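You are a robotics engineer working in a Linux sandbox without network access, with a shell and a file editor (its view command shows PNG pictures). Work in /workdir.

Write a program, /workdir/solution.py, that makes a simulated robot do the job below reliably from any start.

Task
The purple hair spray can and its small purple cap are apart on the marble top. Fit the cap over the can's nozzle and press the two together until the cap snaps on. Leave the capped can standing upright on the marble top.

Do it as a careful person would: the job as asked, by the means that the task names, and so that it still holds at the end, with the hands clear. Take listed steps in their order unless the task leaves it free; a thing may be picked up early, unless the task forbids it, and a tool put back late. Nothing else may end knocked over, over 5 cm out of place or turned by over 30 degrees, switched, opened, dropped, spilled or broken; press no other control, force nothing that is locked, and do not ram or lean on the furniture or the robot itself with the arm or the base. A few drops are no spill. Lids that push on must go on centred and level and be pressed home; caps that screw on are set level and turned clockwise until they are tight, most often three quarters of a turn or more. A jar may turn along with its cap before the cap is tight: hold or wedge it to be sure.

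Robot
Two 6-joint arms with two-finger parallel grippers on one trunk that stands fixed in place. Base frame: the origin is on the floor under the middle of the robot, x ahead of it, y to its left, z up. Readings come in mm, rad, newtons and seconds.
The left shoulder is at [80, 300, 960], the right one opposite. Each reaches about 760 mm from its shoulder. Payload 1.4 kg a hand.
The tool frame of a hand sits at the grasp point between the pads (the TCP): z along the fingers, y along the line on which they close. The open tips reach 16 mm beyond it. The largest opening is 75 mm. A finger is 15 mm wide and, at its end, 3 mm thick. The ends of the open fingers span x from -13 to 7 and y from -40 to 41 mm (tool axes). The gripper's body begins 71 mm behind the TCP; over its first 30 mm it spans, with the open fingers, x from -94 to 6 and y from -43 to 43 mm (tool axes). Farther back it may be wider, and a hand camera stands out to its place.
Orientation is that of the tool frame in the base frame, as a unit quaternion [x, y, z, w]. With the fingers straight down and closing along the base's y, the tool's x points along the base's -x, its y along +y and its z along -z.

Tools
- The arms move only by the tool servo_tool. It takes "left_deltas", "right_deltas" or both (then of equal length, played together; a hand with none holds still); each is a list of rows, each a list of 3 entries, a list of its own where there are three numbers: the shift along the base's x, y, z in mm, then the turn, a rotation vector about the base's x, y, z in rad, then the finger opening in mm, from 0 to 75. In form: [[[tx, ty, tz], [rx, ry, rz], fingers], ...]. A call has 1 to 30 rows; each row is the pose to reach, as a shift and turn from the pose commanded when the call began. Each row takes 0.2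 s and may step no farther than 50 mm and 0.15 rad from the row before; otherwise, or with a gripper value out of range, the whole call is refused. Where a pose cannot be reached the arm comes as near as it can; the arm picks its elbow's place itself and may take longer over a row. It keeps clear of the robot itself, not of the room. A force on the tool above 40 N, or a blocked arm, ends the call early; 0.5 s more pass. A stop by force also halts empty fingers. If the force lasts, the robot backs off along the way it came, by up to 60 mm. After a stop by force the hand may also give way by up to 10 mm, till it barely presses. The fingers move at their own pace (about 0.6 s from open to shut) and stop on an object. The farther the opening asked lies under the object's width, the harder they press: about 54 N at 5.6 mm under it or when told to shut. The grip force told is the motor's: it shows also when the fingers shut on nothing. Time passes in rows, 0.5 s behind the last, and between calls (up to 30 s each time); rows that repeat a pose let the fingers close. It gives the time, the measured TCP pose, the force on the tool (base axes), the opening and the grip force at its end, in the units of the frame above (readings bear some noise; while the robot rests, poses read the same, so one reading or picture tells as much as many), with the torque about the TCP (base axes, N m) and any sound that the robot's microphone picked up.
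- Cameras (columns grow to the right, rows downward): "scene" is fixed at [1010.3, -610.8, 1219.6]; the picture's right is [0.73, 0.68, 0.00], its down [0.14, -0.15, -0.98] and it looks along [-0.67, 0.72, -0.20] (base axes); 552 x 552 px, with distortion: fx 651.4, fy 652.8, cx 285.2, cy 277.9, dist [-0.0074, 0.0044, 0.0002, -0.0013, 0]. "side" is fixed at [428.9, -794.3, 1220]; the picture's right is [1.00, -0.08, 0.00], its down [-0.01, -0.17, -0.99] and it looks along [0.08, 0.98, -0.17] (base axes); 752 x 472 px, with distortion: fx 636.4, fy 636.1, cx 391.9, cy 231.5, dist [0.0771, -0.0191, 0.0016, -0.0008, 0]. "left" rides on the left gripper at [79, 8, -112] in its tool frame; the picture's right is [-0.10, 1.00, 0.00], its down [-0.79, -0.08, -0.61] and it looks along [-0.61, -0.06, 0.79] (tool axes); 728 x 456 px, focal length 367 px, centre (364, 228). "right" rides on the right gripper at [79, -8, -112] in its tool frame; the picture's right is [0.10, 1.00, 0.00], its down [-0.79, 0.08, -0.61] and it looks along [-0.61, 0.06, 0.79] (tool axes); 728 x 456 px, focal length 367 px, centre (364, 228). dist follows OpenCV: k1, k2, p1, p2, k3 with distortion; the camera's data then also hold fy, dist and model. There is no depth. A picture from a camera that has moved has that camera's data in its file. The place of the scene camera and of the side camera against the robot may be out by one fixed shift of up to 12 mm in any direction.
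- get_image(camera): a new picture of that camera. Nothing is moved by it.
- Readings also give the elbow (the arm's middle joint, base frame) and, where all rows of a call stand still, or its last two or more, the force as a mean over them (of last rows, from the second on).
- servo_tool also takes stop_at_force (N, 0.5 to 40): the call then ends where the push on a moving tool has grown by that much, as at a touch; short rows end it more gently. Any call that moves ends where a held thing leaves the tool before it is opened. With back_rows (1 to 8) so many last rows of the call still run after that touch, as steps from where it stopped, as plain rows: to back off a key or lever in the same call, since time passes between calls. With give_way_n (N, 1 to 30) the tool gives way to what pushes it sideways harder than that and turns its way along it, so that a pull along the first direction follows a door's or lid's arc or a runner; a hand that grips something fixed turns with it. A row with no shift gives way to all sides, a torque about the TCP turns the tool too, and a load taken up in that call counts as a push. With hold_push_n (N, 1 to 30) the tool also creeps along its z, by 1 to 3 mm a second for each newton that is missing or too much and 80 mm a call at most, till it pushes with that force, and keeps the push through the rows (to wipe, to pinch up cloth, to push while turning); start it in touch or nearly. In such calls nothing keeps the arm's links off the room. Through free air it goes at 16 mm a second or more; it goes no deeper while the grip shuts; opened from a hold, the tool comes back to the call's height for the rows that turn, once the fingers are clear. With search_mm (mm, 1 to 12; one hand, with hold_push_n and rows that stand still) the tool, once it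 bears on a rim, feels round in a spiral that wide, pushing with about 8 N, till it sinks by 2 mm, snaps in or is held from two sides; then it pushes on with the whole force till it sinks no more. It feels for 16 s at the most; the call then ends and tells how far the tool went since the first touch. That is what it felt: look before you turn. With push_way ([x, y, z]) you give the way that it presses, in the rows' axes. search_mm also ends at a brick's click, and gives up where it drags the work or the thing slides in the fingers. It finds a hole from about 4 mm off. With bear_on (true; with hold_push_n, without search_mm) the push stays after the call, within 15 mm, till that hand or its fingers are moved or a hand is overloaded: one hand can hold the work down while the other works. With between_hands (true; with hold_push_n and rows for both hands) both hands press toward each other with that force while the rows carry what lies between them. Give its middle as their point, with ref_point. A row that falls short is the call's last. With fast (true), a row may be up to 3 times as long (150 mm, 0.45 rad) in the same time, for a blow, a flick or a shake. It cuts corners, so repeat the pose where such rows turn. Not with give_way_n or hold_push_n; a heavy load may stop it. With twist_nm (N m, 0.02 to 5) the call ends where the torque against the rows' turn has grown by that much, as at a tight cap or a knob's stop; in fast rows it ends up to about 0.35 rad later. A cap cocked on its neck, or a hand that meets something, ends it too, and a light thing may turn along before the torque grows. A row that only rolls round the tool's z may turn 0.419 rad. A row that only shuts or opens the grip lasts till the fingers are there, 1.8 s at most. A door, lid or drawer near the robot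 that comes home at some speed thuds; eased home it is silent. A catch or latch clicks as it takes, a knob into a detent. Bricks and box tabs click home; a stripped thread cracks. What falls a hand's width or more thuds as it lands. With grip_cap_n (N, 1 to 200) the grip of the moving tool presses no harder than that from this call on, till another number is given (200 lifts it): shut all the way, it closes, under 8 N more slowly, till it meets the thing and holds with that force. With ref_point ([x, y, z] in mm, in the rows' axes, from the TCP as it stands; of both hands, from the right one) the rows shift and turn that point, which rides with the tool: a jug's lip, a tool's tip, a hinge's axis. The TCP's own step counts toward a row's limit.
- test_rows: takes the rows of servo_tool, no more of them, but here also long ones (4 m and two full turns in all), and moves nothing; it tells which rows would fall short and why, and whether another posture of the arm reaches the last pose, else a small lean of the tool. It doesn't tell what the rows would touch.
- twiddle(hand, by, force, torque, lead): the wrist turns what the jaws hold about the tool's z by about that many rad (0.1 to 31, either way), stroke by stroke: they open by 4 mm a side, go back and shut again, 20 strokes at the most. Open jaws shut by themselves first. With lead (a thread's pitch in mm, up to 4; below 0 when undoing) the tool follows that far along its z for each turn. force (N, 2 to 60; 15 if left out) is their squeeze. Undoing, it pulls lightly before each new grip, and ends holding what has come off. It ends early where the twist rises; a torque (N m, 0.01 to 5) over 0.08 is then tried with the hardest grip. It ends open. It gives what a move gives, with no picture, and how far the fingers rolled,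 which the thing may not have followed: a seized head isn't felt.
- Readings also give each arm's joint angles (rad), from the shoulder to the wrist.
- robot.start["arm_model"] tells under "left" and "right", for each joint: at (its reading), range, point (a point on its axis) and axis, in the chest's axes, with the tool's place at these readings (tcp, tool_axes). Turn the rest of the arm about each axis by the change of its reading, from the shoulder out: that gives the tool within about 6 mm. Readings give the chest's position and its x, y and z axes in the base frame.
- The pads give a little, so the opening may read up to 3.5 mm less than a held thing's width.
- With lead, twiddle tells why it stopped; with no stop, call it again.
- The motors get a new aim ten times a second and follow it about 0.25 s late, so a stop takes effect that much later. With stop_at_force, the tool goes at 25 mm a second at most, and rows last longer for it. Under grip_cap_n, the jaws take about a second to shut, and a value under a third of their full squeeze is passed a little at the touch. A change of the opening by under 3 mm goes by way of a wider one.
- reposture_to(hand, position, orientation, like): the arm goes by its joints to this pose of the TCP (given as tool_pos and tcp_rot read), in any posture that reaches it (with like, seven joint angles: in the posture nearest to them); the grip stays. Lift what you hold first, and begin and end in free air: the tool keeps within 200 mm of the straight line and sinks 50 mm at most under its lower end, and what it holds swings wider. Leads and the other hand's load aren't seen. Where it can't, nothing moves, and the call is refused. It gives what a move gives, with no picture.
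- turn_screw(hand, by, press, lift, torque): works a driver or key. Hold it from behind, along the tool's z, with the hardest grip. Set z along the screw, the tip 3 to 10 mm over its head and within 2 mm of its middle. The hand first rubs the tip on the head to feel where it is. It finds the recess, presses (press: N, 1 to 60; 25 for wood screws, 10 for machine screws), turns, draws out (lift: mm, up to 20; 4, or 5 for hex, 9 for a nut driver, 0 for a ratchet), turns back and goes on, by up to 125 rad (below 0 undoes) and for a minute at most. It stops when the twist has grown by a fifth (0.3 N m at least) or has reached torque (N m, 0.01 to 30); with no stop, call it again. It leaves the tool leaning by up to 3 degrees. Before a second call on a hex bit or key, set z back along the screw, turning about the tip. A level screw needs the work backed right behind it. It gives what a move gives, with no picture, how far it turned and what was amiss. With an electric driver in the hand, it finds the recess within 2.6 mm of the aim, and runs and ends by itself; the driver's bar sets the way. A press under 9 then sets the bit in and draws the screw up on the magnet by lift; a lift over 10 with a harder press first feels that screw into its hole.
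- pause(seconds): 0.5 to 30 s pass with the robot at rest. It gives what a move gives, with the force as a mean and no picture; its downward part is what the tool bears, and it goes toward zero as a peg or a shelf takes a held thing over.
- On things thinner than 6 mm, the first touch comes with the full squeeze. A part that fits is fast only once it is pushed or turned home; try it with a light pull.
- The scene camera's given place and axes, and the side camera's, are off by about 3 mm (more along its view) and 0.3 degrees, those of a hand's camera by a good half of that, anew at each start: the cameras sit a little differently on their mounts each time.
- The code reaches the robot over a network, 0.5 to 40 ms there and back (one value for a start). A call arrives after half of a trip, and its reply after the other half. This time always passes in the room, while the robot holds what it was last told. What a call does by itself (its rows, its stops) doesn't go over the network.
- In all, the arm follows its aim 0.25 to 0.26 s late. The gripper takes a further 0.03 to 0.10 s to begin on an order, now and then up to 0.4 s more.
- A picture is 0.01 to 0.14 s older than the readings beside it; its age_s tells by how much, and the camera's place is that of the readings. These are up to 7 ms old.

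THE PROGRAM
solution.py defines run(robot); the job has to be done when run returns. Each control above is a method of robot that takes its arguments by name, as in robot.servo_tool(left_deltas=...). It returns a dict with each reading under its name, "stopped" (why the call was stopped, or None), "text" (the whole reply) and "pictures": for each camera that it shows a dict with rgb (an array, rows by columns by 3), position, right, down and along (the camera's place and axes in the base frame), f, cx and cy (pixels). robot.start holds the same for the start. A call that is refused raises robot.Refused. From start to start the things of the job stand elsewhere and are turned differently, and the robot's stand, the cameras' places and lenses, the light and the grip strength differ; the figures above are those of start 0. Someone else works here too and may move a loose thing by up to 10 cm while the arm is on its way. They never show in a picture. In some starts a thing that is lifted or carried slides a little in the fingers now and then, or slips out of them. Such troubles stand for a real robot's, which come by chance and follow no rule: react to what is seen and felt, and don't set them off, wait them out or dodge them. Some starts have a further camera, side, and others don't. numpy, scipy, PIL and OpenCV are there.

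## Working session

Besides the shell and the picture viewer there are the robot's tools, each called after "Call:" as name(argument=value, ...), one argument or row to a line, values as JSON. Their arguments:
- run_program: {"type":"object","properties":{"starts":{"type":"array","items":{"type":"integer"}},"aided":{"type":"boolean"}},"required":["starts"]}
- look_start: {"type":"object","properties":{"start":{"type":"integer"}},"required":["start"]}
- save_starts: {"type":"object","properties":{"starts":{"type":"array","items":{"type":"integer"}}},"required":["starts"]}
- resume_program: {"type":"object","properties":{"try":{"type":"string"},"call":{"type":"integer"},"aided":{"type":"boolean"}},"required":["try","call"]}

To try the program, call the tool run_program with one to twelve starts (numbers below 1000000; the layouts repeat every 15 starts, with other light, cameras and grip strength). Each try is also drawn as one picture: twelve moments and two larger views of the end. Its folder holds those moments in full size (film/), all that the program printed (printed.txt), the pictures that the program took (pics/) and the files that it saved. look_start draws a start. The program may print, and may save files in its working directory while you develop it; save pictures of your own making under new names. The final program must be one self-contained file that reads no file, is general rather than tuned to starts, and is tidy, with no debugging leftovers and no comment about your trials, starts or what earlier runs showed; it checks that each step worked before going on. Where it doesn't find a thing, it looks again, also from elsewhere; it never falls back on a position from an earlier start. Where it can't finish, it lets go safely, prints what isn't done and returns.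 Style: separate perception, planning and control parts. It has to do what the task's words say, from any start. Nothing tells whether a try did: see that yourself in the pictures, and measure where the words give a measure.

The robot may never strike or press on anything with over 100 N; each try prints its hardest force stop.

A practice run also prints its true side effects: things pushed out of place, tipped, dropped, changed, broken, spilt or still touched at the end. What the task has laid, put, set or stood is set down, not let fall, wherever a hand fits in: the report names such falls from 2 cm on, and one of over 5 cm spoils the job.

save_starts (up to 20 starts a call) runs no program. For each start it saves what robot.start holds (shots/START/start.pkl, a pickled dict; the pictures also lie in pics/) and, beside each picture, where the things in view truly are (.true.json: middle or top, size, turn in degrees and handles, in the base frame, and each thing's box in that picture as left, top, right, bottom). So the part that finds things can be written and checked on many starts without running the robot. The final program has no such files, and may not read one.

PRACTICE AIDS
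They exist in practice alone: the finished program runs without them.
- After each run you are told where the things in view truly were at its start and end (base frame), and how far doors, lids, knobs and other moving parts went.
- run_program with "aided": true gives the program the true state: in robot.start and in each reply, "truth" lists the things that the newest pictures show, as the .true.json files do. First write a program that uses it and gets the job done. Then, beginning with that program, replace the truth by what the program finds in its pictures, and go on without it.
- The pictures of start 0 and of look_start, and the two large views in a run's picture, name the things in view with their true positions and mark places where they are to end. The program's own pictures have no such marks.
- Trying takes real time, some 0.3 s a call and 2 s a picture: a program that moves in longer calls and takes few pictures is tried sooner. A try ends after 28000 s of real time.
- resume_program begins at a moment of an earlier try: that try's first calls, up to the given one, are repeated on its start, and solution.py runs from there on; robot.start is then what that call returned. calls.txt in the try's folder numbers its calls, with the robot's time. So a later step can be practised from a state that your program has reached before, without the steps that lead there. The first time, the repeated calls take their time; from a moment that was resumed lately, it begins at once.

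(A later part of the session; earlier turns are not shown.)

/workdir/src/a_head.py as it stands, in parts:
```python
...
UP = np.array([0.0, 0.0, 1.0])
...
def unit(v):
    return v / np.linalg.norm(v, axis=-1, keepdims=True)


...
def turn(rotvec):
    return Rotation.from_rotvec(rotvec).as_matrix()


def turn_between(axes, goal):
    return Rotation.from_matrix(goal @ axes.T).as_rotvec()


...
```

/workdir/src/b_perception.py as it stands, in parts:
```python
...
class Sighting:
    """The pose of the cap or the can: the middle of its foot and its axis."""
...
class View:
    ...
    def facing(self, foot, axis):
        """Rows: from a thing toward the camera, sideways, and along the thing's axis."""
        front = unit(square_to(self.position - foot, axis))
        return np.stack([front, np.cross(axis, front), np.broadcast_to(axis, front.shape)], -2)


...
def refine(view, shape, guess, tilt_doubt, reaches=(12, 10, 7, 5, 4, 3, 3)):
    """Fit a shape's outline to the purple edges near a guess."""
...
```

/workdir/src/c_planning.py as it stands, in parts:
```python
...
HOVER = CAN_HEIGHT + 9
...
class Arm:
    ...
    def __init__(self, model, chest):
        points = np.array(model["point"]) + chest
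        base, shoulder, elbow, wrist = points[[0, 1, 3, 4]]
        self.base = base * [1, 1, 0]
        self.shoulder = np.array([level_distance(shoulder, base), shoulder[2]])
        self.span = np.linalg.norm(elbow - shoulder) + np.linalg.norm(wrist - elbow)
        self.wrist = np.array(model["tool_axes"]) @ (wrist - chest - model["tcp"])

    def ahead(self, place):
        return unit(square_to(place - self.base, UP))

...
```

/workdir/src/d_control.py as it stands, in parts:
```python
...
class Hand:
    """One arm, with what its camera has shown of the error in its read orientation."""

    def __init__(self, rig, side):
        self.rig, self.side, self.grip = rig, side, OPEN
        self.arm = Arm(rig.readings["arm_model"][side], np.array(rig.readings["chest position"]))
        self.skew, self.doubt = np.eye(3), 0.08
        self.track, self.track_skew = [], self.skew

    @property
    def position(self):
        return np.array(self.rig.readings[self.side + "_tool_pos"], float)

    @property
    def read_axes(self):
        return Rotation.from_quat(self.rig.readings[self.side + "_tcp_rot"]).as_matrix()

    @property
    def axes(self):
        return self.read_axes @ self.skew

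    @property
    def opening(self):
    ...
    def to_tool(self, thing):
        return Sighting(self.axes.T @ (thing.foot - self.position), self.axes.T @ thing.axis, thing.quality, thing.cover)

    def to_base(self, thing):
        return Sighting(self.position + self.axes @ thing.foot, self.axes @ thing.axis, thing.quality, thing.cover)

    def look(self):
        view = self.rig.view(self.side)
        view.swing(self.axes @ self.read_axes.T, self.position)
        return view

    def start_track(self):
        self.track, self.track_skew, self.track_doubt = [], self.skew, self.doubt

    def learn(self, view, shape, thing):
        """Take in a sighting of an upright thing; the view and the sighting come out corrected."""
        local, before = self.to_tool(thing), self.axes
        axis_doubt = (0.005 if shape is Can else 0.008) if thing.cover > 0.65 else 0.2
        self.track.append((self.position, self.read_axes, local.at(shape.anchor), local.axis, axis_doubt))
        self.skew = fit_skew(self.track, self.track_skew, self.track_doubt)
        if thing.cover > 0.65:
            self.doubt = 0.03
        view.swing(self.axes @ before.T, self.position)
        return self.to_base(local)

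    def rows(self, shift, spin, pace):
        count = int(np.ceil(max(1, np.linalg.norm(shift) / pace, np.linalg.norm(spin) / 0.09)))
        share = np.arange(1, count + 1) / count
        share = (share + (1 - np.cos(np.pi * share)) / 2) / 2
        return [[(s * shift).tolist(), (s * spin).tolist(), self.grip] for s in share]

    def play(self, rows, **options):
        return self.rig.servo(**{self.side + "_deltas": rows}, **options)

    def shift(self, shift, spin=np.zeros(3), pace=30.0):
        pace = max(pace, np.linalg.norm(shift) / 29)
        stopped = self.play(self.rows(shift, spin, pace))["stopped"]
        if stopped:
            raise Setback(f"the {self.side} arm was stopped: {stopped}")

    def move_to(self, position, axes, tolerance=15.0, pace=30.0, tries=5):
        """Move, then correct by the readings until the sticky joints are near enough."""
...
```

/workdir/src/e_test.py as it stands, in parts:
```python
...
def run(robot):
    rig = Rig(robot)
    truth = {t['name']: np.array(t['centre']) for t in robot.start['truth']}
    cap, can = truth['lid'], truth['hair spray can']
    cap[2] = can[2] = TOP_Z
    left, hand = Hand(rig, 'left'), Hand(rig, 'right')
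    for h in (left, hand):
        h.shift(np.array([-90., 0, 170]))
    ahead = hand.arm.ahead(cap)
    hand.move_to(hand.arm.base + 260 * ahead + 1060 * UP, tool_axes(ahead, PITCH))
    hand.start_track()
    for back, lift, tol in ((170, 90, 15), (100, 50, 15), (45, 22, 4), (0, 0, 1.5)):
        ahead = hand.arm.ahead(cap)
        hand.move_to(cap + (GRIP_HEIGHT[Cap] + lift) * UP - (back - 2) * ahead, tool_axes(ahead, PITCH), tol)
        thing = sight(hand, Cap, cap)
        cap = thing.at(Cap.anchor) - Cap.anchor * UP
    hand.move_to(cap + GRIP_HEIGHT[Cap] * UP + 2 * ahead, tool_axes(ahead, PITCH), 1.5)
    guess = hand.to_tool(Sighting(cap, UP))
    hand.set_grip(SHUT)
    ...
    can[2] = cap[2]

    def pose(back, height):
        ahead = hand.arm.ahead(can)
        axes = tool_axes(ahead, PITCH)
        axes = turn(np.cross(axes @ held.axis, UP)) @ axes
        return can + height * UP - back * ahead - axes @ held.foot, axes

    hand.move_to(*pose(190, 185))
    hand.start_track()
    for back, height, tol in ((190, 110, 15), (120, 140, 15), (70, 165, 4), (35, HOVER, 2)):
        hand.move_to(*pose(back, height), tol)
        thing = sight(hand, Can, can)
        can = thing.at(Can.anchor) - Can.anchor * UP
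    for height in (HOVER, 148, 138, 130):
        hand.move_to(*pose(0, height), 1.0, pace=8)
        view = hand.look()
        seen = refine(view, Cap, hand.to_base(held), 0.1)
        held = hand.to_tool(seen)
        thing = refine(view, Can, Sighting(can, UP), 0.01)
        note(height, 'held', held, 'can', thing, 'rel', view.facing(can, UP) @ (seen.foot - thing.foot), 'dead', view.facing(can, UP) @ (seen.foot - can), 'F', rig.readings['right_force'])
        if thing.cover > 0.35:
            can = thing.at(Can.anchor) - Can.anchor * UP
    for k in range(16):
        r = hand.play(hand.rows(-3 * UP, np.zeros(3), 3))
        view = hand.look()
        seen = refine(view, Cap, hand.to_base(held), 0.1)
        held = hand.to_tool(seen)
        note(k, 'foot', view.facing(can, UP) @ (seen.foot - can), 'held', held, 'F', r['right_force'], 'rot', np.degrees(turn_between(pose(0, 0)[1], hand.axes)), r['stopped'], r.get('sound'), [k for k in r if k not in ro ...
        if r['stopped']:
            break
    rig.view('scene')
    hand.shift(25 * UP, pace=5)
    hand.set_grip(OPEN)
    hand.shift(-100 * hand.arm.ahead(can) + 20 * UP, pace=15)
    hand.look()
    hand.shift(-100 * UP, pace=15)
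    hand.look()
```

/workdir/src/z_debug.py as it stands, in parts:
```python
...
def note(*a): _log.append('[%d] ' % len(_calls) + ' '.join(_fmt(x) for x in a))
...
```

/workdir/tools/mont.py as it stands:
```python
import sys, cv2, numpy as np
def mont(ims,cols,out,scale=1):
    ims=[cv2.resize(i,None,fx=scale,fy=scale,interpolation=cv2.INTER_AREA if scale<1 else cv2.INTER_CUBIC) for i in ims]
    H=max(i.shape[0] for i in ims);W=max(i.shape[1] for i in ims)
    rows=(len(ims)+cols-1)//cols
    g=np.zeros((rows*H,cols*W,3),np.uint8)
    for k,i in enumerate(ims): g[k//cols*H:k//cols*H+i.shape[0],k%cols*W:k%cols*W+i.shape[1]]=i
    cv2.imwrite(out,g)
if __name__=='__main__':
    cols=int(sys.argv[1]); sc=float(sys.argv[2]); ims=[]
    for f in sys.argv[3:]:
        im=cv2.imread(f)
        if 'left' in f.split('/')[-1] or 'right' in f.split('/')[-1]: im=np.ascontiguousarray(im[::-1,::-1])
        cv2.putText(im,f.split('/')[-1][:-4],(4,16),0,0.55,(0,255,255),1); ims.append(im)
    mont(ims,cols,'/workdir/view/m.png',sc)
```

Call:
run_program(
  starts=[9],
  aided=true,
)

```text
start 9: the program ran to its end; ended at 28 s after 25 calls; force stops 0; side effects: hair spray/cap is still touched; picture: runs/005_start9/film.png
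truly, at the start (base frame, mm): hair spray can middle [473.0, -131.0, 937.0], turned 84.0 degrees; lid middle [500.0, 80.0, 881.0], turned -90.0 degrees; squeegee middle [720.0, 150.0, 872.0], turned -90.0 degrees; microfibre cloth middle [761.0, 509.0, 863.0], its own corners [[595.0, 679.0, 863.0], [593.0, 355.0, 863.0], [916.0, 347.0, 865.0], [918.0, 670.0, 863.0]], 100% lying open; right cupboard door middle [371.0, -196.0, 462.0], turned to 0.0 degrees (shut 0.0, open 105.0)
truly, at the end (base frame, mm): hair spray can middle [473.0, -131.0, 937.0], turned 84.0 degrees; lid middle [290.0, -208.0, 992.0], turned -108.0 degrees; sponge middle [670.0, -270.0, 876.0]; plastic cup middle [690.0, -400.0, 910.0], turned -90.0 degrees
truly, parts that move: right cupboard door turns from 0 (shut) to 105 (open) degrees: 0 at the start, 0 to 0 on the way, 0 at the end; left cupboard door turns from 0 (shut) to 105 (open) degrees: 0 at the start, 0 to 0 on the way, 0 at the end
Traceback (most recent call last):
  File "solution.py", line 545, in run
    try: _run(_Spy(robot))
         ~~~~^^^^^^^^^^^^^
  File "solution.py", line 495, in run
    thing = sight(hand, Can, can)
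  File "solution.py", line 453, in sight
    raise Setback("lost " + shape.name)
<run_path>.Setback: lost can
```

```bash
cd /workdir && cat runs/005_start9/log.txt | head -20; python3 tools/mont.py 3 0.7 $(ls runs/005_start9/pics/*right.png | tail -n 6)
```

```text
[1]   ! servo_tool None ['left hand out of reach, approached as far as the arm can: row 7 (row 7: joint 4 at its end (1 is at the shoulder); short by 22.0 mm and 0.0 rad)']
[2]   ! servo_tool None ['right hand out of reach, approached as far as the arm can: row 6 (row 6: joint 4 at its end (1 is at the shoulder); short by 5.0 mm and 0.0 rad)']
[5] right cap <[501.9  82.5 860.3] [-0.  -0.1] q1.00 c1.00> skew [ 1.6  0.9 -1.7] tcp [368.  -30.2 973.7]
[7] right cap <[501.7  80.3 863.5] [0.2 0.1] q1.00 c1.00> skew [ 2.   0.4 -1.6] tcp [428.6  17.2 938.9]
[9] right cap <[501.2  81.  863.3] [0.4 0.5] q0.96 c0.96> skew [ 1.7  0.1 -1.7] tcp [471.2  54.5 914.3]
[15] right cap <[500.   85.3 862.7] [ 0.1 -0. ] q0.87 c0.87> skew [ 0.2  0.2 -3. ] tcp [502.8  81.2 886.5]
[19] opening 46.20 57.30
[21] held <[19.9 -0.4 16.3] [-42.6   0.2 -38.3] q0.00 c0.00> <[19.6  0.7 15.8] [-42.8  -0.4 -38.1] q0.69 c0.69>
[25] Traceback (most recent call last):
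  File "solution.py", line 545, in run
    try: _run(_Spy(robot))
         ~~~~^^^^^^^^^^^^^
  File "solution.py", line 495, in run
    thing = sight(hand, Can, can)
  File "solution.py", line 453, in sight
    raise Setback("lost " + shape.name)
<run_path>.Setback: lost can
```

View /workdir/view/m.png

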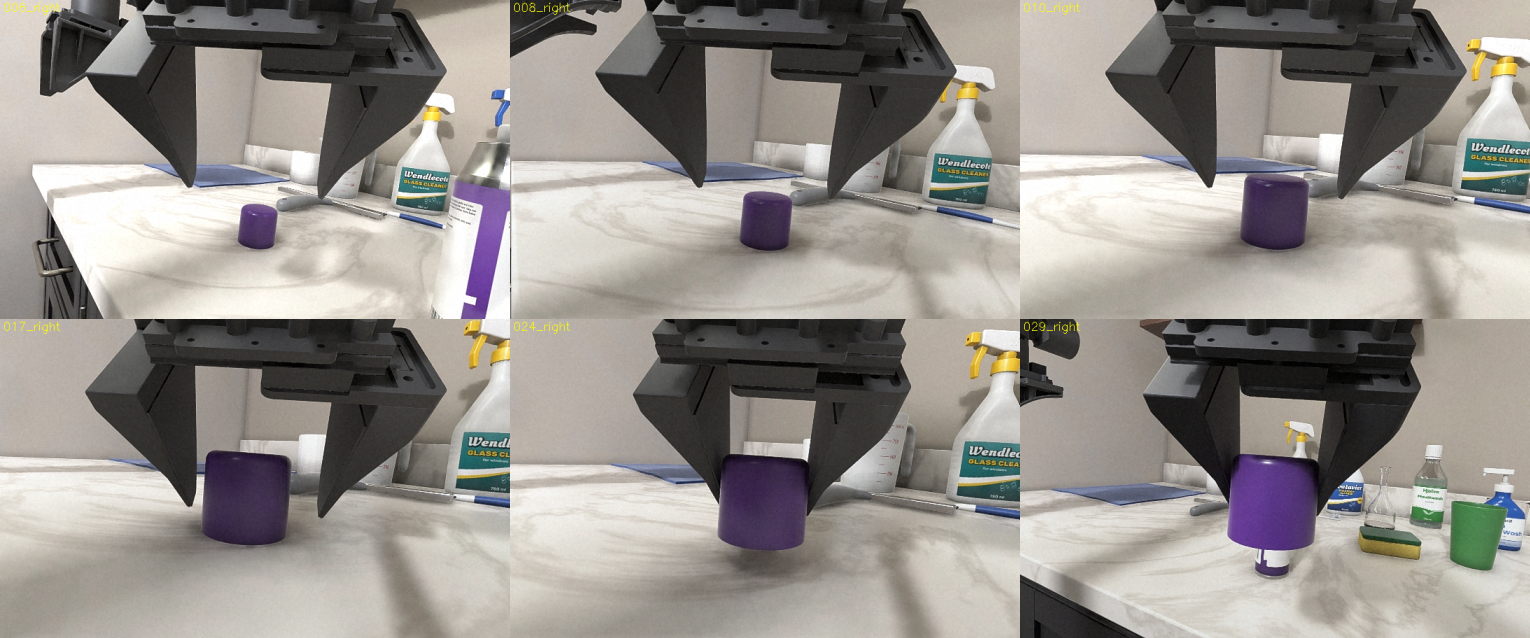

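```bash
cd /workdir && python3 - <<'E'
s=open('src/e_test.py').read()
s=s.replace("h.shift(np.array([-90., 0, 170]))","h.shift(np.array([-70., 0, 90]))")
s=s.replace("hand.move_to(*pose(190, 185))\n    hand.start_track()","hand.start_track()")
s=s.replace("((190, 110, 15), (120, 140, 15), (70, 165, 4), (35, HOVER, 2))","((150, 205, 15), (80, 175, 5), (40, HOVER, 2))")
open('src/e_test.py','w').write(s)
s=open('src/d_control.py').read()
s=s.replace("axis_doubt = (0.005 if shape is Can else 0.008) if thing.cover > 0.65 else 0.2","axis_doubt = 0.007 if thing.cover > 0.65 else 0.015")
open('src/d_control.py','w').write(s)
E
cat src/a_head.py src/b_perception.py src/c_planning.py src/d_control.py src/e_test.py src/z_debug.py > solution.py
```

```text
(no output)
```

Call:
run_program(
  starts=[9],
  aided=true,
)

```text
start 9: the program ran to its end; ended at 58 s after 82 calls; force stops 0; side effects: none; picture: runs/006_start9/film.png
truly, at the start (base frame, mm): hair spray can middle [473.0, -131.0, 937.0], turned 84.0 degrees; lid middle [500.0, 80.0, 881.0], turned -90.0 degrees; squeegee middle [720.0, 150.0, 872.0], turned -90.0 degrees; microfibre cloth middle [761.0, 509.0, 863.0], its own corners [[595.0, 679.0, 863.0], [593.0, 355.0, 863.0], [916.0, 347.0, 865.0], [918.0, 670.0, 863.0]], 100% lying open; right cupboard door middle [371.0, -196.0, 462.0], turned to 0.0 degrees (shut 0.0, open 105.0)
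truly, at the end (base frame, mm): hair spray can middle [474.0, -130.0, 937.0], turned 84.0 degrees; lid middle [474.0, -131.0, 1005.0], turned -110.0 degrees; sponge middle [670.0, -270.0, 876.0]; plastic cup middle [690.0, -400.0, 910.0], turned -90.0 degrees
truly, parts that move: right cupboard door turns from 0 (shut) to 105 (open) degrees: 0 at the start, 0 to 0 on the way, 0 at the end; top left drawer slides from 0 (shut) to 420 (open) mm: -0 at the start, -0 to -0 on the way, -0 at the end; left cupboard door turns from 0 (shut) to 105 (open) degrees: 0 at the start, 0 to 0 on the way, 0 at the end; bathroom spray trigger turns from 0 (shut) to 20 (open) degrees: -0 at the start, -0 to -0 on the way, -0 at the end
```

```bash
cd /workdir && D=$(ls -d runs/*_start9 | tail -1); cut -c1-260 $D/log.txt | tail -n +5
```

```text
[15] opening 46.20 57.20
[17] held <[19.8  1.3 15.6] [-42.4  -0.  -38.5] q0.00 c0.00> <[18.4  0.8 15.5] [-43.3  -0.3 -37.5] q0.70 c0.70>
[20] right can <[ 475.1 -130.5  863.1] [-0.1 -0.1] q0.78 c0.39> skew [ 1.1  0.2 -2.5] tcp [ 336.2 -184.5 1103.3]
[23] right can <[ 475.8 -128.3  863.1] [-0.1 -0.2] q0.83 c0.41> skew [ 0.8  0.3 -2.8] tcp [ 399.2 -162.4 1059.5]
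[25] right can <[ 475.4 -127.4  862.8] [0.2 0.1] q0.80 c0.40> skew [ 0.4  0.2 -3.2] tcp [ 439.  -144.6 1053.2]
[30] 163.00 held <[18.5  0.4 14.9] [-42.7  -0.4 -38.2] q0.78 c0.78> can <[ 475.8 -128.   863.3] [ 0.  -0.1] q0.64 c0.17> rel [ -0.   -0.9 163.5] dead [  0.3  -0.2 164. ] F [-1.0, -2.1, -2.6]
[35] 148 held <[18.4  1.  14.9] [-42.5  -0.5 -38.5] q0.74 c0.74> can <[ 475.9 -127.9  862.4] [ 0.1 -0. ] q0.85 c0.42> rel [ -0.3  -1.6 147.5] dead [ -0.1  -0.9 147.2] F [-3.3, -1.9, -2.5]
[40] 138 held <[18.2  0.6 15.3] [-42.3  -0.7 -38.7] q0.73 c0.73> can <[ 476.2 -129.5  862.5] [0.  0.1] q0.89 c0.45> rel [ -0.6  -1.2 137.4] dead [ -0.    0.3 137.4] F [-3.2, -1.3, -2.5]
[43] 130 held <[18.7  0.8 15.4] [-42.8  -0.7 -38.1] q0.74 c0.74> can <[ 476.4 -130.2  862.1] [-0.1  0.1] q0.91 c0.46> rel [ -0.6  -1.3 131. ] dead [ -0.4  -0.5 130.5] F [-2.7, -1.1, -0.5]
[45] 0 foot [ -0.6  -0.9 128.5] held <[18.5  0.9 15.2] [-42.9  -0.7 -38. ] q0.75 c0.75> F [-3.4, 0.3, 0.1] rot [-0.3  1.   0.2] None None ["right joints allow a turn about the tool's z of"]
[47] 1 foot [ -0.6  -1.3 126. ] held <[18.5  0.8 15. ] [-42.5  -0.8 -38.5] q0.78 c0.78> F [-0.4, 0.2, 1.5] rot [-0.1  0.6  0. ] None None ["right joints allow a turn about the tool's z of"]
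[49] 2 foot [ -1.1  -0.9 122.1] held <[18.5  0.7 15.7] [-43.   -1.  -37.9] q0.77 c0.77> F [-0.8, 0.1, 2.5] rot [-0.1  1.6  0. ] None None ["right joints allow a turn about the tool's z of"]
[51] 3 foot [ -4.3  -0.4 123. ] held <[18.3  0.8 15.6] [-42.7  -1.  -38.2] q0.74 c0.74> F [1.0, 1.4, 4.1] rot [0.4 0.3 0. ] None None ["right joints allow a turn about the tool's z of"]
[53] 4 foot [ -8.6  -0.3 124.3] held <[18.3  0.9 15.5] [-42.7  -1.1 -38.2] q0.72 c0.72> F [3.0, 2.3, 5.7] rot [ 0.8 -0.7  0. ] None None ["right joints allow a turn about the tool's z of"]
[55] 5 foot [-10.2  -0.3 124.5] held <[18.7  0.6 15.2] [-43.1  -1.1 -37.7] q0.70 c0.70> F [1.8, 0.8, 4.5] rot [ 0.9 -0.7  0.1] None None ["right joints allow a turn about the tool's z of"]
[57] 6 foot [-12.8  -0.6 125.3] held <[18.4  0.9 15.3] [-42.8  -0.6 -38.1] q0.76 c0.76> F [2.0, 1.3, 5.1] rot [ 0.9 -1.9  0. ] None None ["right joints allow a turn about the tool's z of"]
[59] 7 foot [-15.8   0.5 126.3] held <[18.2  0.4 15.1] [-42.9  -0.3 -38. ] q0.72 c0.72> F [2.7, 1.1, 6.8] rot [ 0.9 -2.9 -0. ] None None ["right joints allow a turn about the tool's z of"]
[61] 8 foot [-17.3   1.1 126.5] held <[18.6  0.4 15.1] [-43.1  -0.  -37.7] q0.70 c0.70> F [2.8, 1.8, 6.4] rot [ 0.8 -3.1  0. ] None None ["right joints allow a turn about the tool's z of"]
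[63] 9 foot [-19.3   1.3 127.3] held <[18.4 -0.  14.8] [-43.2   0.2 -37.6] q0.69 c0.69> F [1.0, 1.6, 7.8] rot [ 0.7 -3.8  0. ] None None ["right joints allow a turn about the tool's z of"]
[65] 10 foot [-19.5   1.8 127. ] held <[18.9 -0.5 15. ] [-43.5   0.5 -37.3] q0.74 c0.74> F [1.1, 0.3, 7.2] rot [ 0.5 -4.  -0. ] None None ["right joints allow a turn about the tool's z of"]
[67] 11 foot [-22.5   1.2 127.3] held <[19.2  0.6 15.1] [-44.6  -0.  -36. ] q0.68 c0.68> F [1.1, 1.3, 6.6] rot [ 0.7 -3.  -0.1] None None ["right joints allow a turn about the tool's z of"]
[69] 12 foot [-24.4   1.  128.1] held <[18.9  0.8 15.3] [-44.2  -0.4 -36.4] q0.68 c0.68> F [3.3, 1.8, 8.7] rot [ 1.5 -4.   0. ] None None ["right joints allow a turn about the tool's z of"]
[71] 13 foot [-25.7   1.6 128.6] held <[18.8  0.9 14.7] [-44.3  -0.2 -36.3] q0.73 c0.73> F [1.3, 1.4, 7.5] rot [ 1.5 -4.5 -0.1] None None ["right joints allow a turn about the tool's z of"]
[73] 14 foot [-29.    2.4 129.5] held <[19.2  0.7 14.6] [-44.3  -0.2 -36.3] q0.77 c0.77> F [1.5, 0.5, 9.2] rot [ 1.9 -5.7 -0.1] None None ["right joints allow a turn about the tool's z of"]
[75] 15 foot [-31.    2.  129.7] held <[19.   0.7 14.9] [-44.9  -0.2 -35.5] q0.75 c0.75> F [0.6, 0.1, 8.6] rot [ 1.7 -5.4 -0.1] None None ["right joints allow a turn about the tool's z of"]
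```

```bash
cd /workdir && D=runs/006_start9; ls $D/pics/*.png | tail -n 24 | xargs -n1 basename | tr '\n' ' '; python3 - <<'E'
import sys,glob,cv2,numpy as np
sys.path.insert(0,'tools'); from mont import mont
f=sorted(glob.glob('runs/006_start9/pics/*right.png'))
sel=[f[i] for i in (-22,-21,-19,-16,-14,-11,-3,-2,-1)]
ims=[np.ascontiguousarray(cv2.imread(x)[::-1,::-1][140:,240:500]) for x in sel]
ims.append(cv2.resize(cv2.imread(sorted(glob.glob('runs/006_start9/pics/*scene.png'))[-1])[160:440,20:250],(260,316)))
mont(ims,5,'view/m.png',1.1)
E
```

```text
029_right.png 035_right.png 040_right.png 046_right.png 049_right.png 051_right.png 054_right.png 056_right.png 058_right.png 060_right.png 062_right.png 064_right.png 066_right.png 069_right.png 071_right.png 073_right.png 075_right.png 077_right.png 079_right.png 081_right.png 084_right.png 085_scene.png 090_right.png 092_right.png 
```

View /workdir/view/m.png

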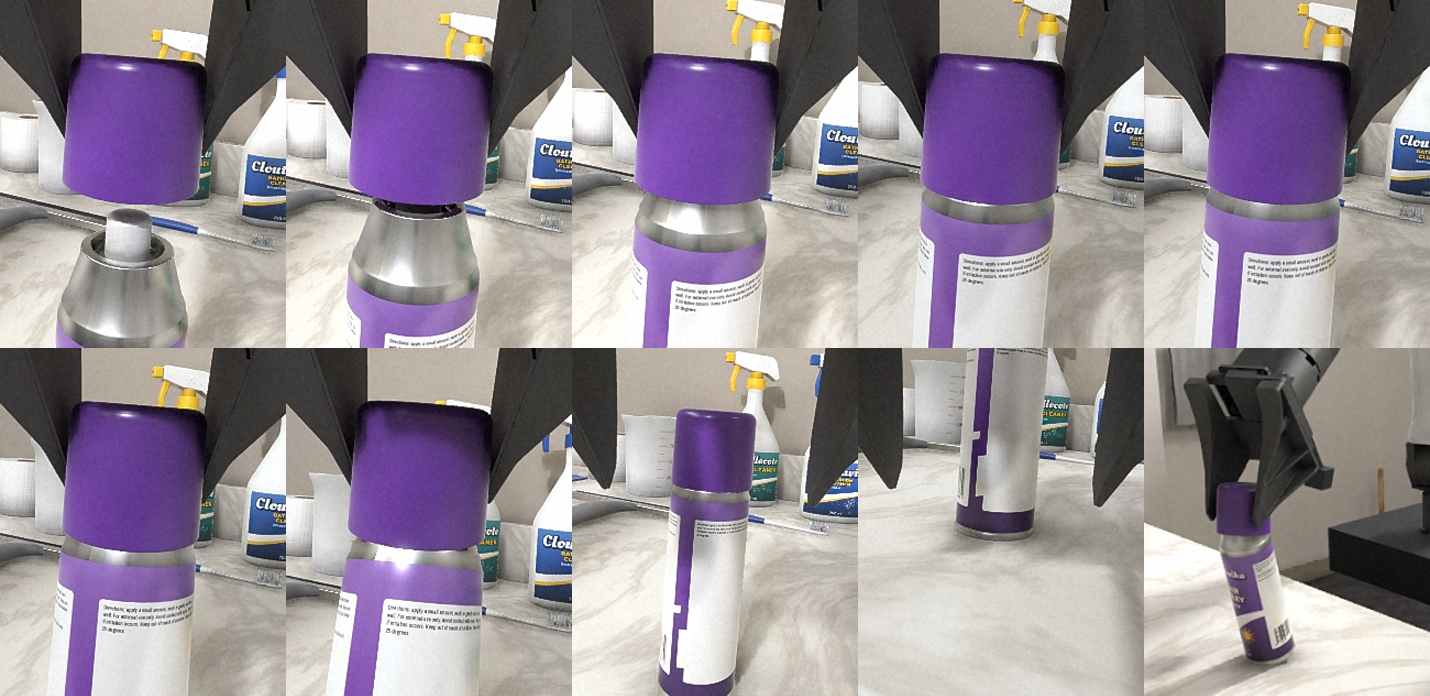

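```bash
cd /workdir && cat > tools/t11.py <<'E'
import pickle,numpy as np,sys
sys.path.insert(0,'tools'); from kin import *
np.set_printoptions(precision=3,suppress=True,linewidth=200)
idx=[0,1,3,4,5,6]
m=pickle.load(open('shots/9/start.pkl','rb'))['arm_model']['right']
def jac(q):
    p,R=fk(m,q); J=[]
    for i in idx:
        d=q.copy(); d[i]+=1e-5; p1,R1=fk(m,d)
        J.append(np.r_[(p1-p)/1e-5/1000,Rot.from_matrix(R1@R.T).as_rotvec()/1e-5])
    return np.array(J).T
C=pickle.load(open('runs/006_start9/calls.pkl','rb'))
r0=C[41][2]; q0=np.array(r0['right_joint angles']); p0,R0=fk(m,q0); print(p0,r0['right_tool_pos']); dz=0
for n,k,r in C[42:78]:
    if n!='servo_tool': continue
    dz+=k['right_deltas'][-1][0][2]
    q=np.array(r['right_joint angles']); qc,_=ik(m,p0+[0,0,dz],R0)
    tau=jac(q).T@np.r_[r['right_force'],r['right_wrist_torque']]
    print(round(dz),(q[idx]-qc)[1:4],'tau',tau[1:4].round(1),np.array(r['right_tool_pos'])-r0['right_tool_pos'],r['right_force'],r['right_wrist_torque'])
print(jac(q0))
E
python3 tools/t11.py
```

```text
[ 477.588 -129.208 1017.322] [477.7, -128.8, 1017.2]
-3 [ 0.002 -0.006  0.007] tau [-0.2  0.6  0.6] [ 0.1 -0.3 -2.7] [-3.4, 0.3, 0.1] [-0.03, 0.01, -0.04]
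-6 [ 0.004 -0.008  0.01 ] tau [-0.6 -0.4 -0.1] [ 0.   0.2 -5.4] [-0.4, 0.2, 1.5] [-0.05, 0.08, 0.01]
-9 [ 0.007 -0.011  0.01 ] tau [-1.  -0.8 -0.1] [ 0.2  0.  -8.8] [-0.8, 0.1, 2.5] [-0.05, 0.07, -0.01]
-12 [ 0.006 -0.015  0.   ] tau [-1.6 -1.8 -0.8] [ 3.   0.6 -8.1] [1.0, 1.4, 4.1] [-0.05, 0.1, -0.02]
-15 [ 0.005 -0.019 -0.013] tau [-2.1 -2.9 -1.4] [ 6.5  2.3 -6.8] [3.0, 2.3, 5.7] [-0.07, 0.17, -0.05]
-18 [ 0.004 -0.026 -0.015] tau [-1.7 -2.1 -0.9] [ 8.   3.2 -6.5] [1.8, 0.8, 4.5] [-0.05, 0.16, -0.02]
-21 [ 0.002 -0.031 -0.022] tau [-2.  -2.4 -1.1] [ 9.9  4.2 -5.9] [2.0, 1.3, 5.1] [-0.09, 0.12, -0.04]
-24 [-0.001 -0.031 -0.036] tau [-2.6 -3.2 -1.4] [12.5  4.8 -5.2] [2.7, 1.1, 6.8] [-0.07, 0.23, -0.03]
-27 [-0.005 -0.036 -0.041] tau [-2.5 -3.2 -1.5] [14.1  4.9 -4.7] [2.8, 1.8, 6.4] [-0.09, 0.15, -0.03]
-30 [-0.007 -0.041 -0.045] tau [-3.2 -3.3 -1.3] [15.7  6.  -4.2] [1.0, 1.6, 7.8] [-0.05, 0.26, 0.01]
-33 [-0.011 -0.038 -0.048] tau [-2.9 -3.  -1.2] [15.9  6.1 -4. ] [1.1, 0.3, 7.2] [-0.11, 0.2, 0.01]
-36 [-0.013 -0.041 -0.059] tau [-2.6 -2.8 -1.1] [18.3  6.8 -3.4] [1.1, 1.3, 6.6] [-0.12, 0.23, 0.02]
-39 [-0.016 -0.046 -0.063] tau [-3.4 -4.1 -1.8] [19.6  7.5 -2.8] [3.3, 1.8, 8.7] [-0.12, 0.28, 0.03]
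-42 [-0.022 -0.044 -0.074] tau [-3.1 -3.3 -1.4] [21.1  7.5 -2.7] [1.3, 1.4, 7.5] [-0.07, 0.22, -0.01]
-45 [-0.024 -0.042 -0.092] tau [-3.8 -3.9 -1.6] [24.2  8.5 -1.6] [1.5, 0.5, 9.2] [-0.12, 0.28, -0.05]
-48 [-0.027 -0.044 -0.099] tau [-3.6 -3.5 -1.4] [25.2  9.5 -1.4] [0.6, 0.1, 8.6] [-0.11, 0.24, 0.01]
-23 [-0.012 -0.007 -0.058] tau [-0.6  0.4  0.5] [11.   3.5 -6.4] [-3.9, -0.2, 1.0] [-0.06, 0.01, -0.04]
-23 [-0.003 -0.007 -0.023] tau [-0.9 -0.5 -0.2] [  5.4   1.5 -16.1] [-1.0, -0.2, 1.7] [0.06, -0.06, 0.01]
[[-0.171  0.053 -0.19  -0.18   0.064 -0.015]
 [ 0.418  0.021 -0.076 -0.072 -0.154  0.041]
 [-0.    -0.431 -0.4   -0.148 -0.002  0.002]
 [ 0.    -0.373 -0.373 -0.373 -0.624  0.685]
 [ 0.     0.928  0.928  0.928 -0.251  0.281]
 [ 1.     0.     0.     0.    -0.74  -0.672]]
```

```bash
cd /workdir && python3 - <<'E'
s=open('src/c_planning.py').read()
s=s.replace('''    def ahead(self, place):''','''    def pose(self, angles):
        """The tool's position and axes at these joint angles, and its Jacobian."""
        rotation, offset, hinges = np.eye(3), np.zeros(3), []
        for point, axis, angle in zip(self.points, self.hinges, angles - self.rest):
            hinges.append((offset + rotation @ point, rotation @ axis))
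            step = turn(axis * angle)
            offset, rotation = offset + rotation @ (point - step @ point), rotation @ step
        position = offset + rotation @ self.tcp
        jacobian = np.array([np.r_[np.cross(axis, position - point), axis] for point, axis in hinges]).T
        return position, rotation @ self.tcp_axes, jacobian

    def ahead(self, place):''')
s=s.replace('''        points = np.array(model["point"]) + chest
        base, shoulder, elbow, wrist = points[[0, 1, 3, 4]]
''','''        self.joints = np.flatnonzero(np.any(model["axis"], axis=1))
        self.points = np.array(model["point"])[self.joints] + chest
        self.hinges = unit(np.array(model["axis"])[self.joints])
        self.rest = np.array(model["at"])[self.joints]
        self.tcp = model["tcp"] + chest
        self.tcp_axes = Rotation.from_matrix(np.transpose(model["tool_axes"])).as_matrix()
        base, shoulder, elbow, wrist = self.points[:4]
''').replace('np.array(model["tool_axes"]) @ (wrist - chest - model["tcp"])','self.tcp_axes.T @ (wrist - self.tcp)')
s=s.replace("HOVER =","STIFFNESS = np.array([80, 80, 80, 10, 10, 10]) * 1e3  # of the joints, N mm / rad\nHOVER =")
open('src/c_planning.py','w').write(s)
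s=open('src/d_control.py').read()
s=s.replace('''    @property
    def opening(self):''','''    @property
    def angles(self):
        return np.array(self.rig.readings[self.side + "_joint angles"])[self.arm.joints]

    @property
    def opening(self):''')
open('src/d_control.py','w').write(s)
s=open('src/e_test.py').read()
i=s.index("    for k in range(16):"); j=s.index("    rig.view('scene')")
s=s[:i]+'''    hand.move_to(*pose(0, 124), 1.5, pace=4, tries=2)
    goal_p, goal_R = pose(0, 123)
    aim = hand.angles
    force = 0
    for k, dF in enumerate([2] * 15 + [-5] * 6):
        force += dF
        _, _, J = hand.arm.pose(hand.angles)
        err = np.r_[(goal_p - hand.position) * [1, 1, 0], turn_between(hand.axes, goal_R)]
        new = aim + J.T @ np.r_[-dF * UP, 0, 0, 0] / STIFFNESS + 0.7 * np.linalg.solve(J, err)
        pa, Ra, _ = hand.arm.pose(aim); pb, Rb, _ = hand.arm.pose(new); aim = new
        r = hand.play(hand.rows(pb - pa, turn_between(Ra, Rb), 8))
        view = hand.look()
        seen = refine(view, Cap, hand.to_base(held), 0.1)
        thing = refine(view, Can, Sighting(can, UP), 0.1)
        held = hand.to_tool(seen)
        fr = view.facing(can, UP)
        note(force, 'foot', fr @ (seen.foot - can), 'rel', view.facing(thing.foot, thing.axis) @ (seen.foot - thing.foot), 'tilts', np.degrees(fr[:2] @ seen.axis), np.degrees(fr[:2] @ thing.axis), 'held', held.foot, 'F', fr @ r['right_force'], 'rot', np.degrees(fr @ turn_between(goal_R, hand.axes)), [r[k] for k in r if k not in robot.start and 'allow' not in k])
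        if r['stopped']:
            break
'''+s[j:]
s=s.replace("    rig.view('scene')\n    hand.shift(25 * UP, pace=5)\n","    rig.view('scene')\n    hand.shift(15 * UP, pace=5)\n    hand.look()\n    hand.shift(-13 * UP, pace=5)\n")
open('src/e_test.py','w').write(s)
E
cat src/a_head.py src/b_perception.py src/c_planning.py src/d_control.py src/e_test.py src/z_debug.py > solution.py
```

```text
(no output)
```

Call:
run_program(
  starts=[9],
  aided=true,
)

```text
start 9: the program ran to its end; ended at 64 s after 81 calls; force stops 0; side effects: none; picture: runs/007_start9/film.png
truly, at the start (base frame, mm): hair spray can middle [473.0, -131.0, 937.0], turned 84.0 degrees; lid middle [500.0, 80.0, 881.0], turned -90.0 degrees; squeegee middle [720.0, 150.0, 872.0], turned -90.0 degrees; microfibre cloth middle [761.0, 509.0, 863.0], its own corners [[595.0, 679.0, 863.0], [593.0, 355.0, 863.0], [916.0, 347.0, 865.0], [918.0, 670.0, 863.0]], 100% lying open; right cupboard door middle [371.0, -196.0, 462.0], turned to 0.0 degrees (shut 0.0, open 105.0)
truly, at the end (base frame, mm): hair spray can middle [470.0, -133.0, 937.0], turned 84.0 degrees; lid middle [470.0, -133.0, 1004.0], turned -108.0 degrees; sponge middle [670.0, -270.0, 876.0]; plastic cup middle [690.0, -400.0, 910.0], turned -90.0 degrees
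truly, parts that move: right cupboard door turns from 0 (shut) to 105 (open) degrees: 0 at the start, 0 to 0 on the way, 0 at the end; top left drawer slides from 0 (shut) to 420 (open) mm: -0 at the start, -0 to -0 on the way, -0 at the end; left cupboard door turns from 0 (shut) to 105 (open) degrees: 0 at the start, 0 to 0 on the way, 0 at the end
```

```bash
cd /workdir && D=$(ls -d runs/*_start9 | tail -1); cut -c1-260 $D/log.txt | tail -n +14
```

```text
[54] 2 foot [ -1.1  -0.2 121.8] rel [ -0.6  -0.3 122.4] tilts [-0.2 -0. ] [ 0.  -0.3] held [21.4  0.5 15.6] F [1.7 1.  1.9] rot [0.2 0.  0. ] []
[56] 4 foot [ -0.5  -0.2 121.4] rel [ -0.4  -0.2 122.5] tilts [-0.1 -0.1] [-0.2 -0.3] held [21.5  0.4 15.5] F [-2.3  0.9  5.7] rot [ 0.  -0.1  0.1] []
[58] 6 foot [ -0.3  -0.4 120.2] rel [ -0.7  -0.3 121.8] tilts [0.2 0.1] [-0.1 -0.3] held [21.4  0.7 15.5] F [0.8 0.4 6. ] rot [ 0.1  0.1 -0.1] []
[60] 8 foot [  1.    0.7 119.8] rel [ -0.3  -0.2 122. ] tilts [ 0.1 -0.1] [-0.2 -0.3] held [21.5  0.5 15.4] F [-3.1 -0.2  6.8] rot [ 0.2 -0.2 -0.1] []
[62] 10 foot [  1.4   0.  118.8] rel [ -0.1  -0.3 121.7] tilts [-0.7 -0.3] [-0.2 -0.4] held [21.9  0.5 15.5] F [-0.4  1.4  7.9] rot [ 0.1 -0.4  0.1] []
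[63]   ! servo_tool None ['heard: snap']
[64] 12 foot [  2.4   1.2 117.6] rel [ -0.3  -0.2 121.2] tilts [-0.7 -0.1] [-0.5 -0.5] held [21.4  0.4 15.3] F [-3.   0.5 12.2] rot [ 0.1 -0.6  0. ] ['snap']
[66] 14 foot [  1.7  -0.4 116.3] rel [ -0.6  -0.2 121.2] tilts [-1.2 -0.1] [-0.9 -0.4] held [21.3  0.9 15.7] F [-1.4  1.7 16. ] rot [ 0.2 -0.5  0.1] []
[68] 16 foot [  2.4  -0.7 115.6] rel [ -0.4  -0.2 121.1] tilts [-1.9 -0. ] [-0.9 -0.3] held [21.9  0.7 15.4] F [ 0.5  1.5 15.4] rot [ 0.1 -0.6  0. ] []
[70] 18 foot [  2.8  -0.7 114.6] rel [ -1.3  -0.6 114.6] tilts [-1.8  0. ] [ 0.7 -2.5] held [21.4  0.6 15.4] F [-0.7  0.3 17.4] rot [ 0.2 -0.5  0. ] []
[71]   ! servo_tool stopped in row 2 (right hand): the arm was blocked; the commanded pose is now the measured one ['stops so far: 1', 'stopped in row 2 (right hand): the arm was blocked; the commanded pose is now the measured one']
[72] 20 foot [ -5.4   0.5 121. ] rel [ -1.   -0.3 121.2] tilts [ 0.5 -0.2] [ 0.6 -0.4] held [21.2  0.6 15.2] F [-0.7  0.9  1.6] rot [ 0.2  1.6 -0.2] [1, 'the arm was blocked; the commanded pose is now the measured one']
[74]   ! servo_tool None ['stops so far: 1']
[76]   ! servo_tool None ['stops so far: 1']
[77]   ! servo_tool None ['stops so far: 1']
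[78]   ! servo_tool None ['stops so far: 1']
[80]   ! servo_tool None ['stops so far: 1']
```

```bash
cd /workdir && ls src runs && python3 - <<'E'
import pickle
C=pickle.load(open('runs/007_start9/calls.pkl','rb'))
print({k:v for k,v in C[62][2].items() if 'left' not in k and k not in('truth','text')})
print({k:v for k,v in C[70][2].items() if 'left' not in k and k not in('truth','text')})
E
head -13 runs/007_start9/log.txt | cut -c1-220; python3 tools/mont.py 4 0.55 $(ls runs/007_start9/pics/*right.png | tail -n 4)
```

```text
runs:
002_start0
003_start1
003_start10
003_start12
003_start2
003_start4
003_start8
004_start10
004_start2
005_start9
006_start9
007_start9

src:
a_head.py
b_perception.py
c_planning.py
d_control.py
e_test.py
z_debug.py
{'stopped': None, 'time': 50.9, 'right_tool_pos': [476.8, -129.7, 1006.3], 'right_tcp_rot': [-0.156, 0.899, 0.089, 0.4], 'right_force': [2.9, 0.9, 12.2], 'right_wrist_torque': [-0.15, 0.24, -0.06], 'right_opening': 46.2, 'right_grasp_force': 56.6, 'right_joint angles': [0.38, 0.108, 0.0, 1.794, 0.394, 1.562, 0.04], 'right_elbow': [105.1, -282.0, 1222.1], "right joints allow a turn about the tool's z of": [2.094, -2.094], 'chest position': [0.0, 0.2, 959.9], 'chest axes': [[1.0, 0.0, 0.0002], [0.0, 1.0, -0.0001], [-0.0002, 0.0001, 1.0]], 'heard': 'snap'}
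{'stopped': 'stopped in row 2 (right hand): the arm was blocked; the commanded pose is now the measured one', 'time': 55.5, 'right_tool_pos': [482.6, -126.3, 1009.7], 'right_tcp_rot': [-0.153, 0.891, 0.093, 0.417], 'right_force': [1.0, -0.5, 1.6], 'right_wrist_torque': [-0.05, 0.1, 0.01], 'right_opening': 46.2, 'right_grasp_force': 56.8, 'right_joint angles': [0.384, 0.108, 0.0, 1.806, 0.346, 1.567, 0.045], 'right_elbow': [105.0, -282.0, 1222.0], "right joints allow a turn about the tool's z of": [2.094, -2.094], 'chest position': [0.1, 0.1, 959.9], 'chest axes': [[1.0, 0.0, 0.0], [0.0, 1.0, 0.0], [0.0, 0.0, 1.0]], 'stops so far': 1, 'stopped in row 2 (right hand)': 'the arm was blocked; the commanded pose is now the measured one'}
[5] right cap <[501.6  82.6 862.4] [-0. -0.] q1.00 c1.00> skew [ 1.4  0.4 -1.6] tcp [367.4 -28.2 974.6]
[7] right cap <[502.1  79.9 863.6] [ 0.1 -0.1] q1.00 c1.00> skew [ 2.1  0.3 -1.4] tcp [428.1  15.8 940.1]
[9] right cap <[501.   81.  863.6] [0.3 0.4] q1.00 c1.00> skew [ 1.6  0.  -1.7] tcp [471.   53.5 914.5]
[15] right cap <[500.4  85.5 863.2] [-0.  -0.2] q0.88 c0.88> skew [ 0.2  0.1 -3.1] tcp [501.5  81.5 884. ]
[18] opening 46.20 57.10
[20] held <[21.   0.  16.4] [-42.6  -0.1 -38.3] q0.00 c0.00> <[21.1  0.4 15.2] [-42.4  -0.2 -38.5] q0.78 c0.78>
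[23] right can <[ 472.9 -128.6  864.6] [-0.2 -0.2] q0.76 c0.38> skew [ 0.4  0.2 -3.2] tcp [ 337.  -184.4 1110. ]
[26] right can <[ 473.3 -126.8  863.3] [-0.  -0.1] q0.83 c0.41> skew [ 0.1  0.3 -3.5] tcp [ 400.3 -159.9 1059.7]
[31] right can <[ 475.4 -127.4  862.7] [ 0.1 -0.1] q0.83 c0.41> skew [ 0.4  0.3 -3.2] tcp [ 440.4 -141.  1051.6]
[37] 163.00 held <[21.3  0.1 15.2] [-42.6   0.6 -38.4] q0.85 c0.85> can <[ 475.5 -127.6  862.7] [0. 0.] q0.00 c0.00> rel [ -1.2  -0.3 163.6] dead [ -1.2  -0.3 163.6] F [1.3, 0.8, -0.2]
[41] 148 held <[21.7  0.1 15.4] [-43.    0.2 -37.9] q0.75 c0.75> can <[ 476.7 -130.   863.1] [ 0.1 -0.1] q0.83 c0.41> rel [ -0.3  -2.4 146.9] dead [ -0.3   0.4 147.2] F [-3.1, 0.1, -3.2]
[44] 138 held <[21.3  0.5 15.3] [-42.7  -0.4 -38.2] q0.82 c0.82> can <[ 476.5 -130.   863. ] [-0.   0.1] q0.87 c0.43> rel [ -0.8  -0.8 138.8] dead [ -0.6  -1.1 138.7] F [4.0, 1.0, 0.6]
[50] 130 held <[21.6  0.1 15.2] [-43.   -0.5 -37.9] q0.84 c0.84> can <[ 475.8 -129.   862.6] [-0.1  0.2] q0.87 c0.43> rel [  0.7   1.3 129.4] dead [  0.9   0.3 129. ] F [-2.1, -1.7, -2.3]
```

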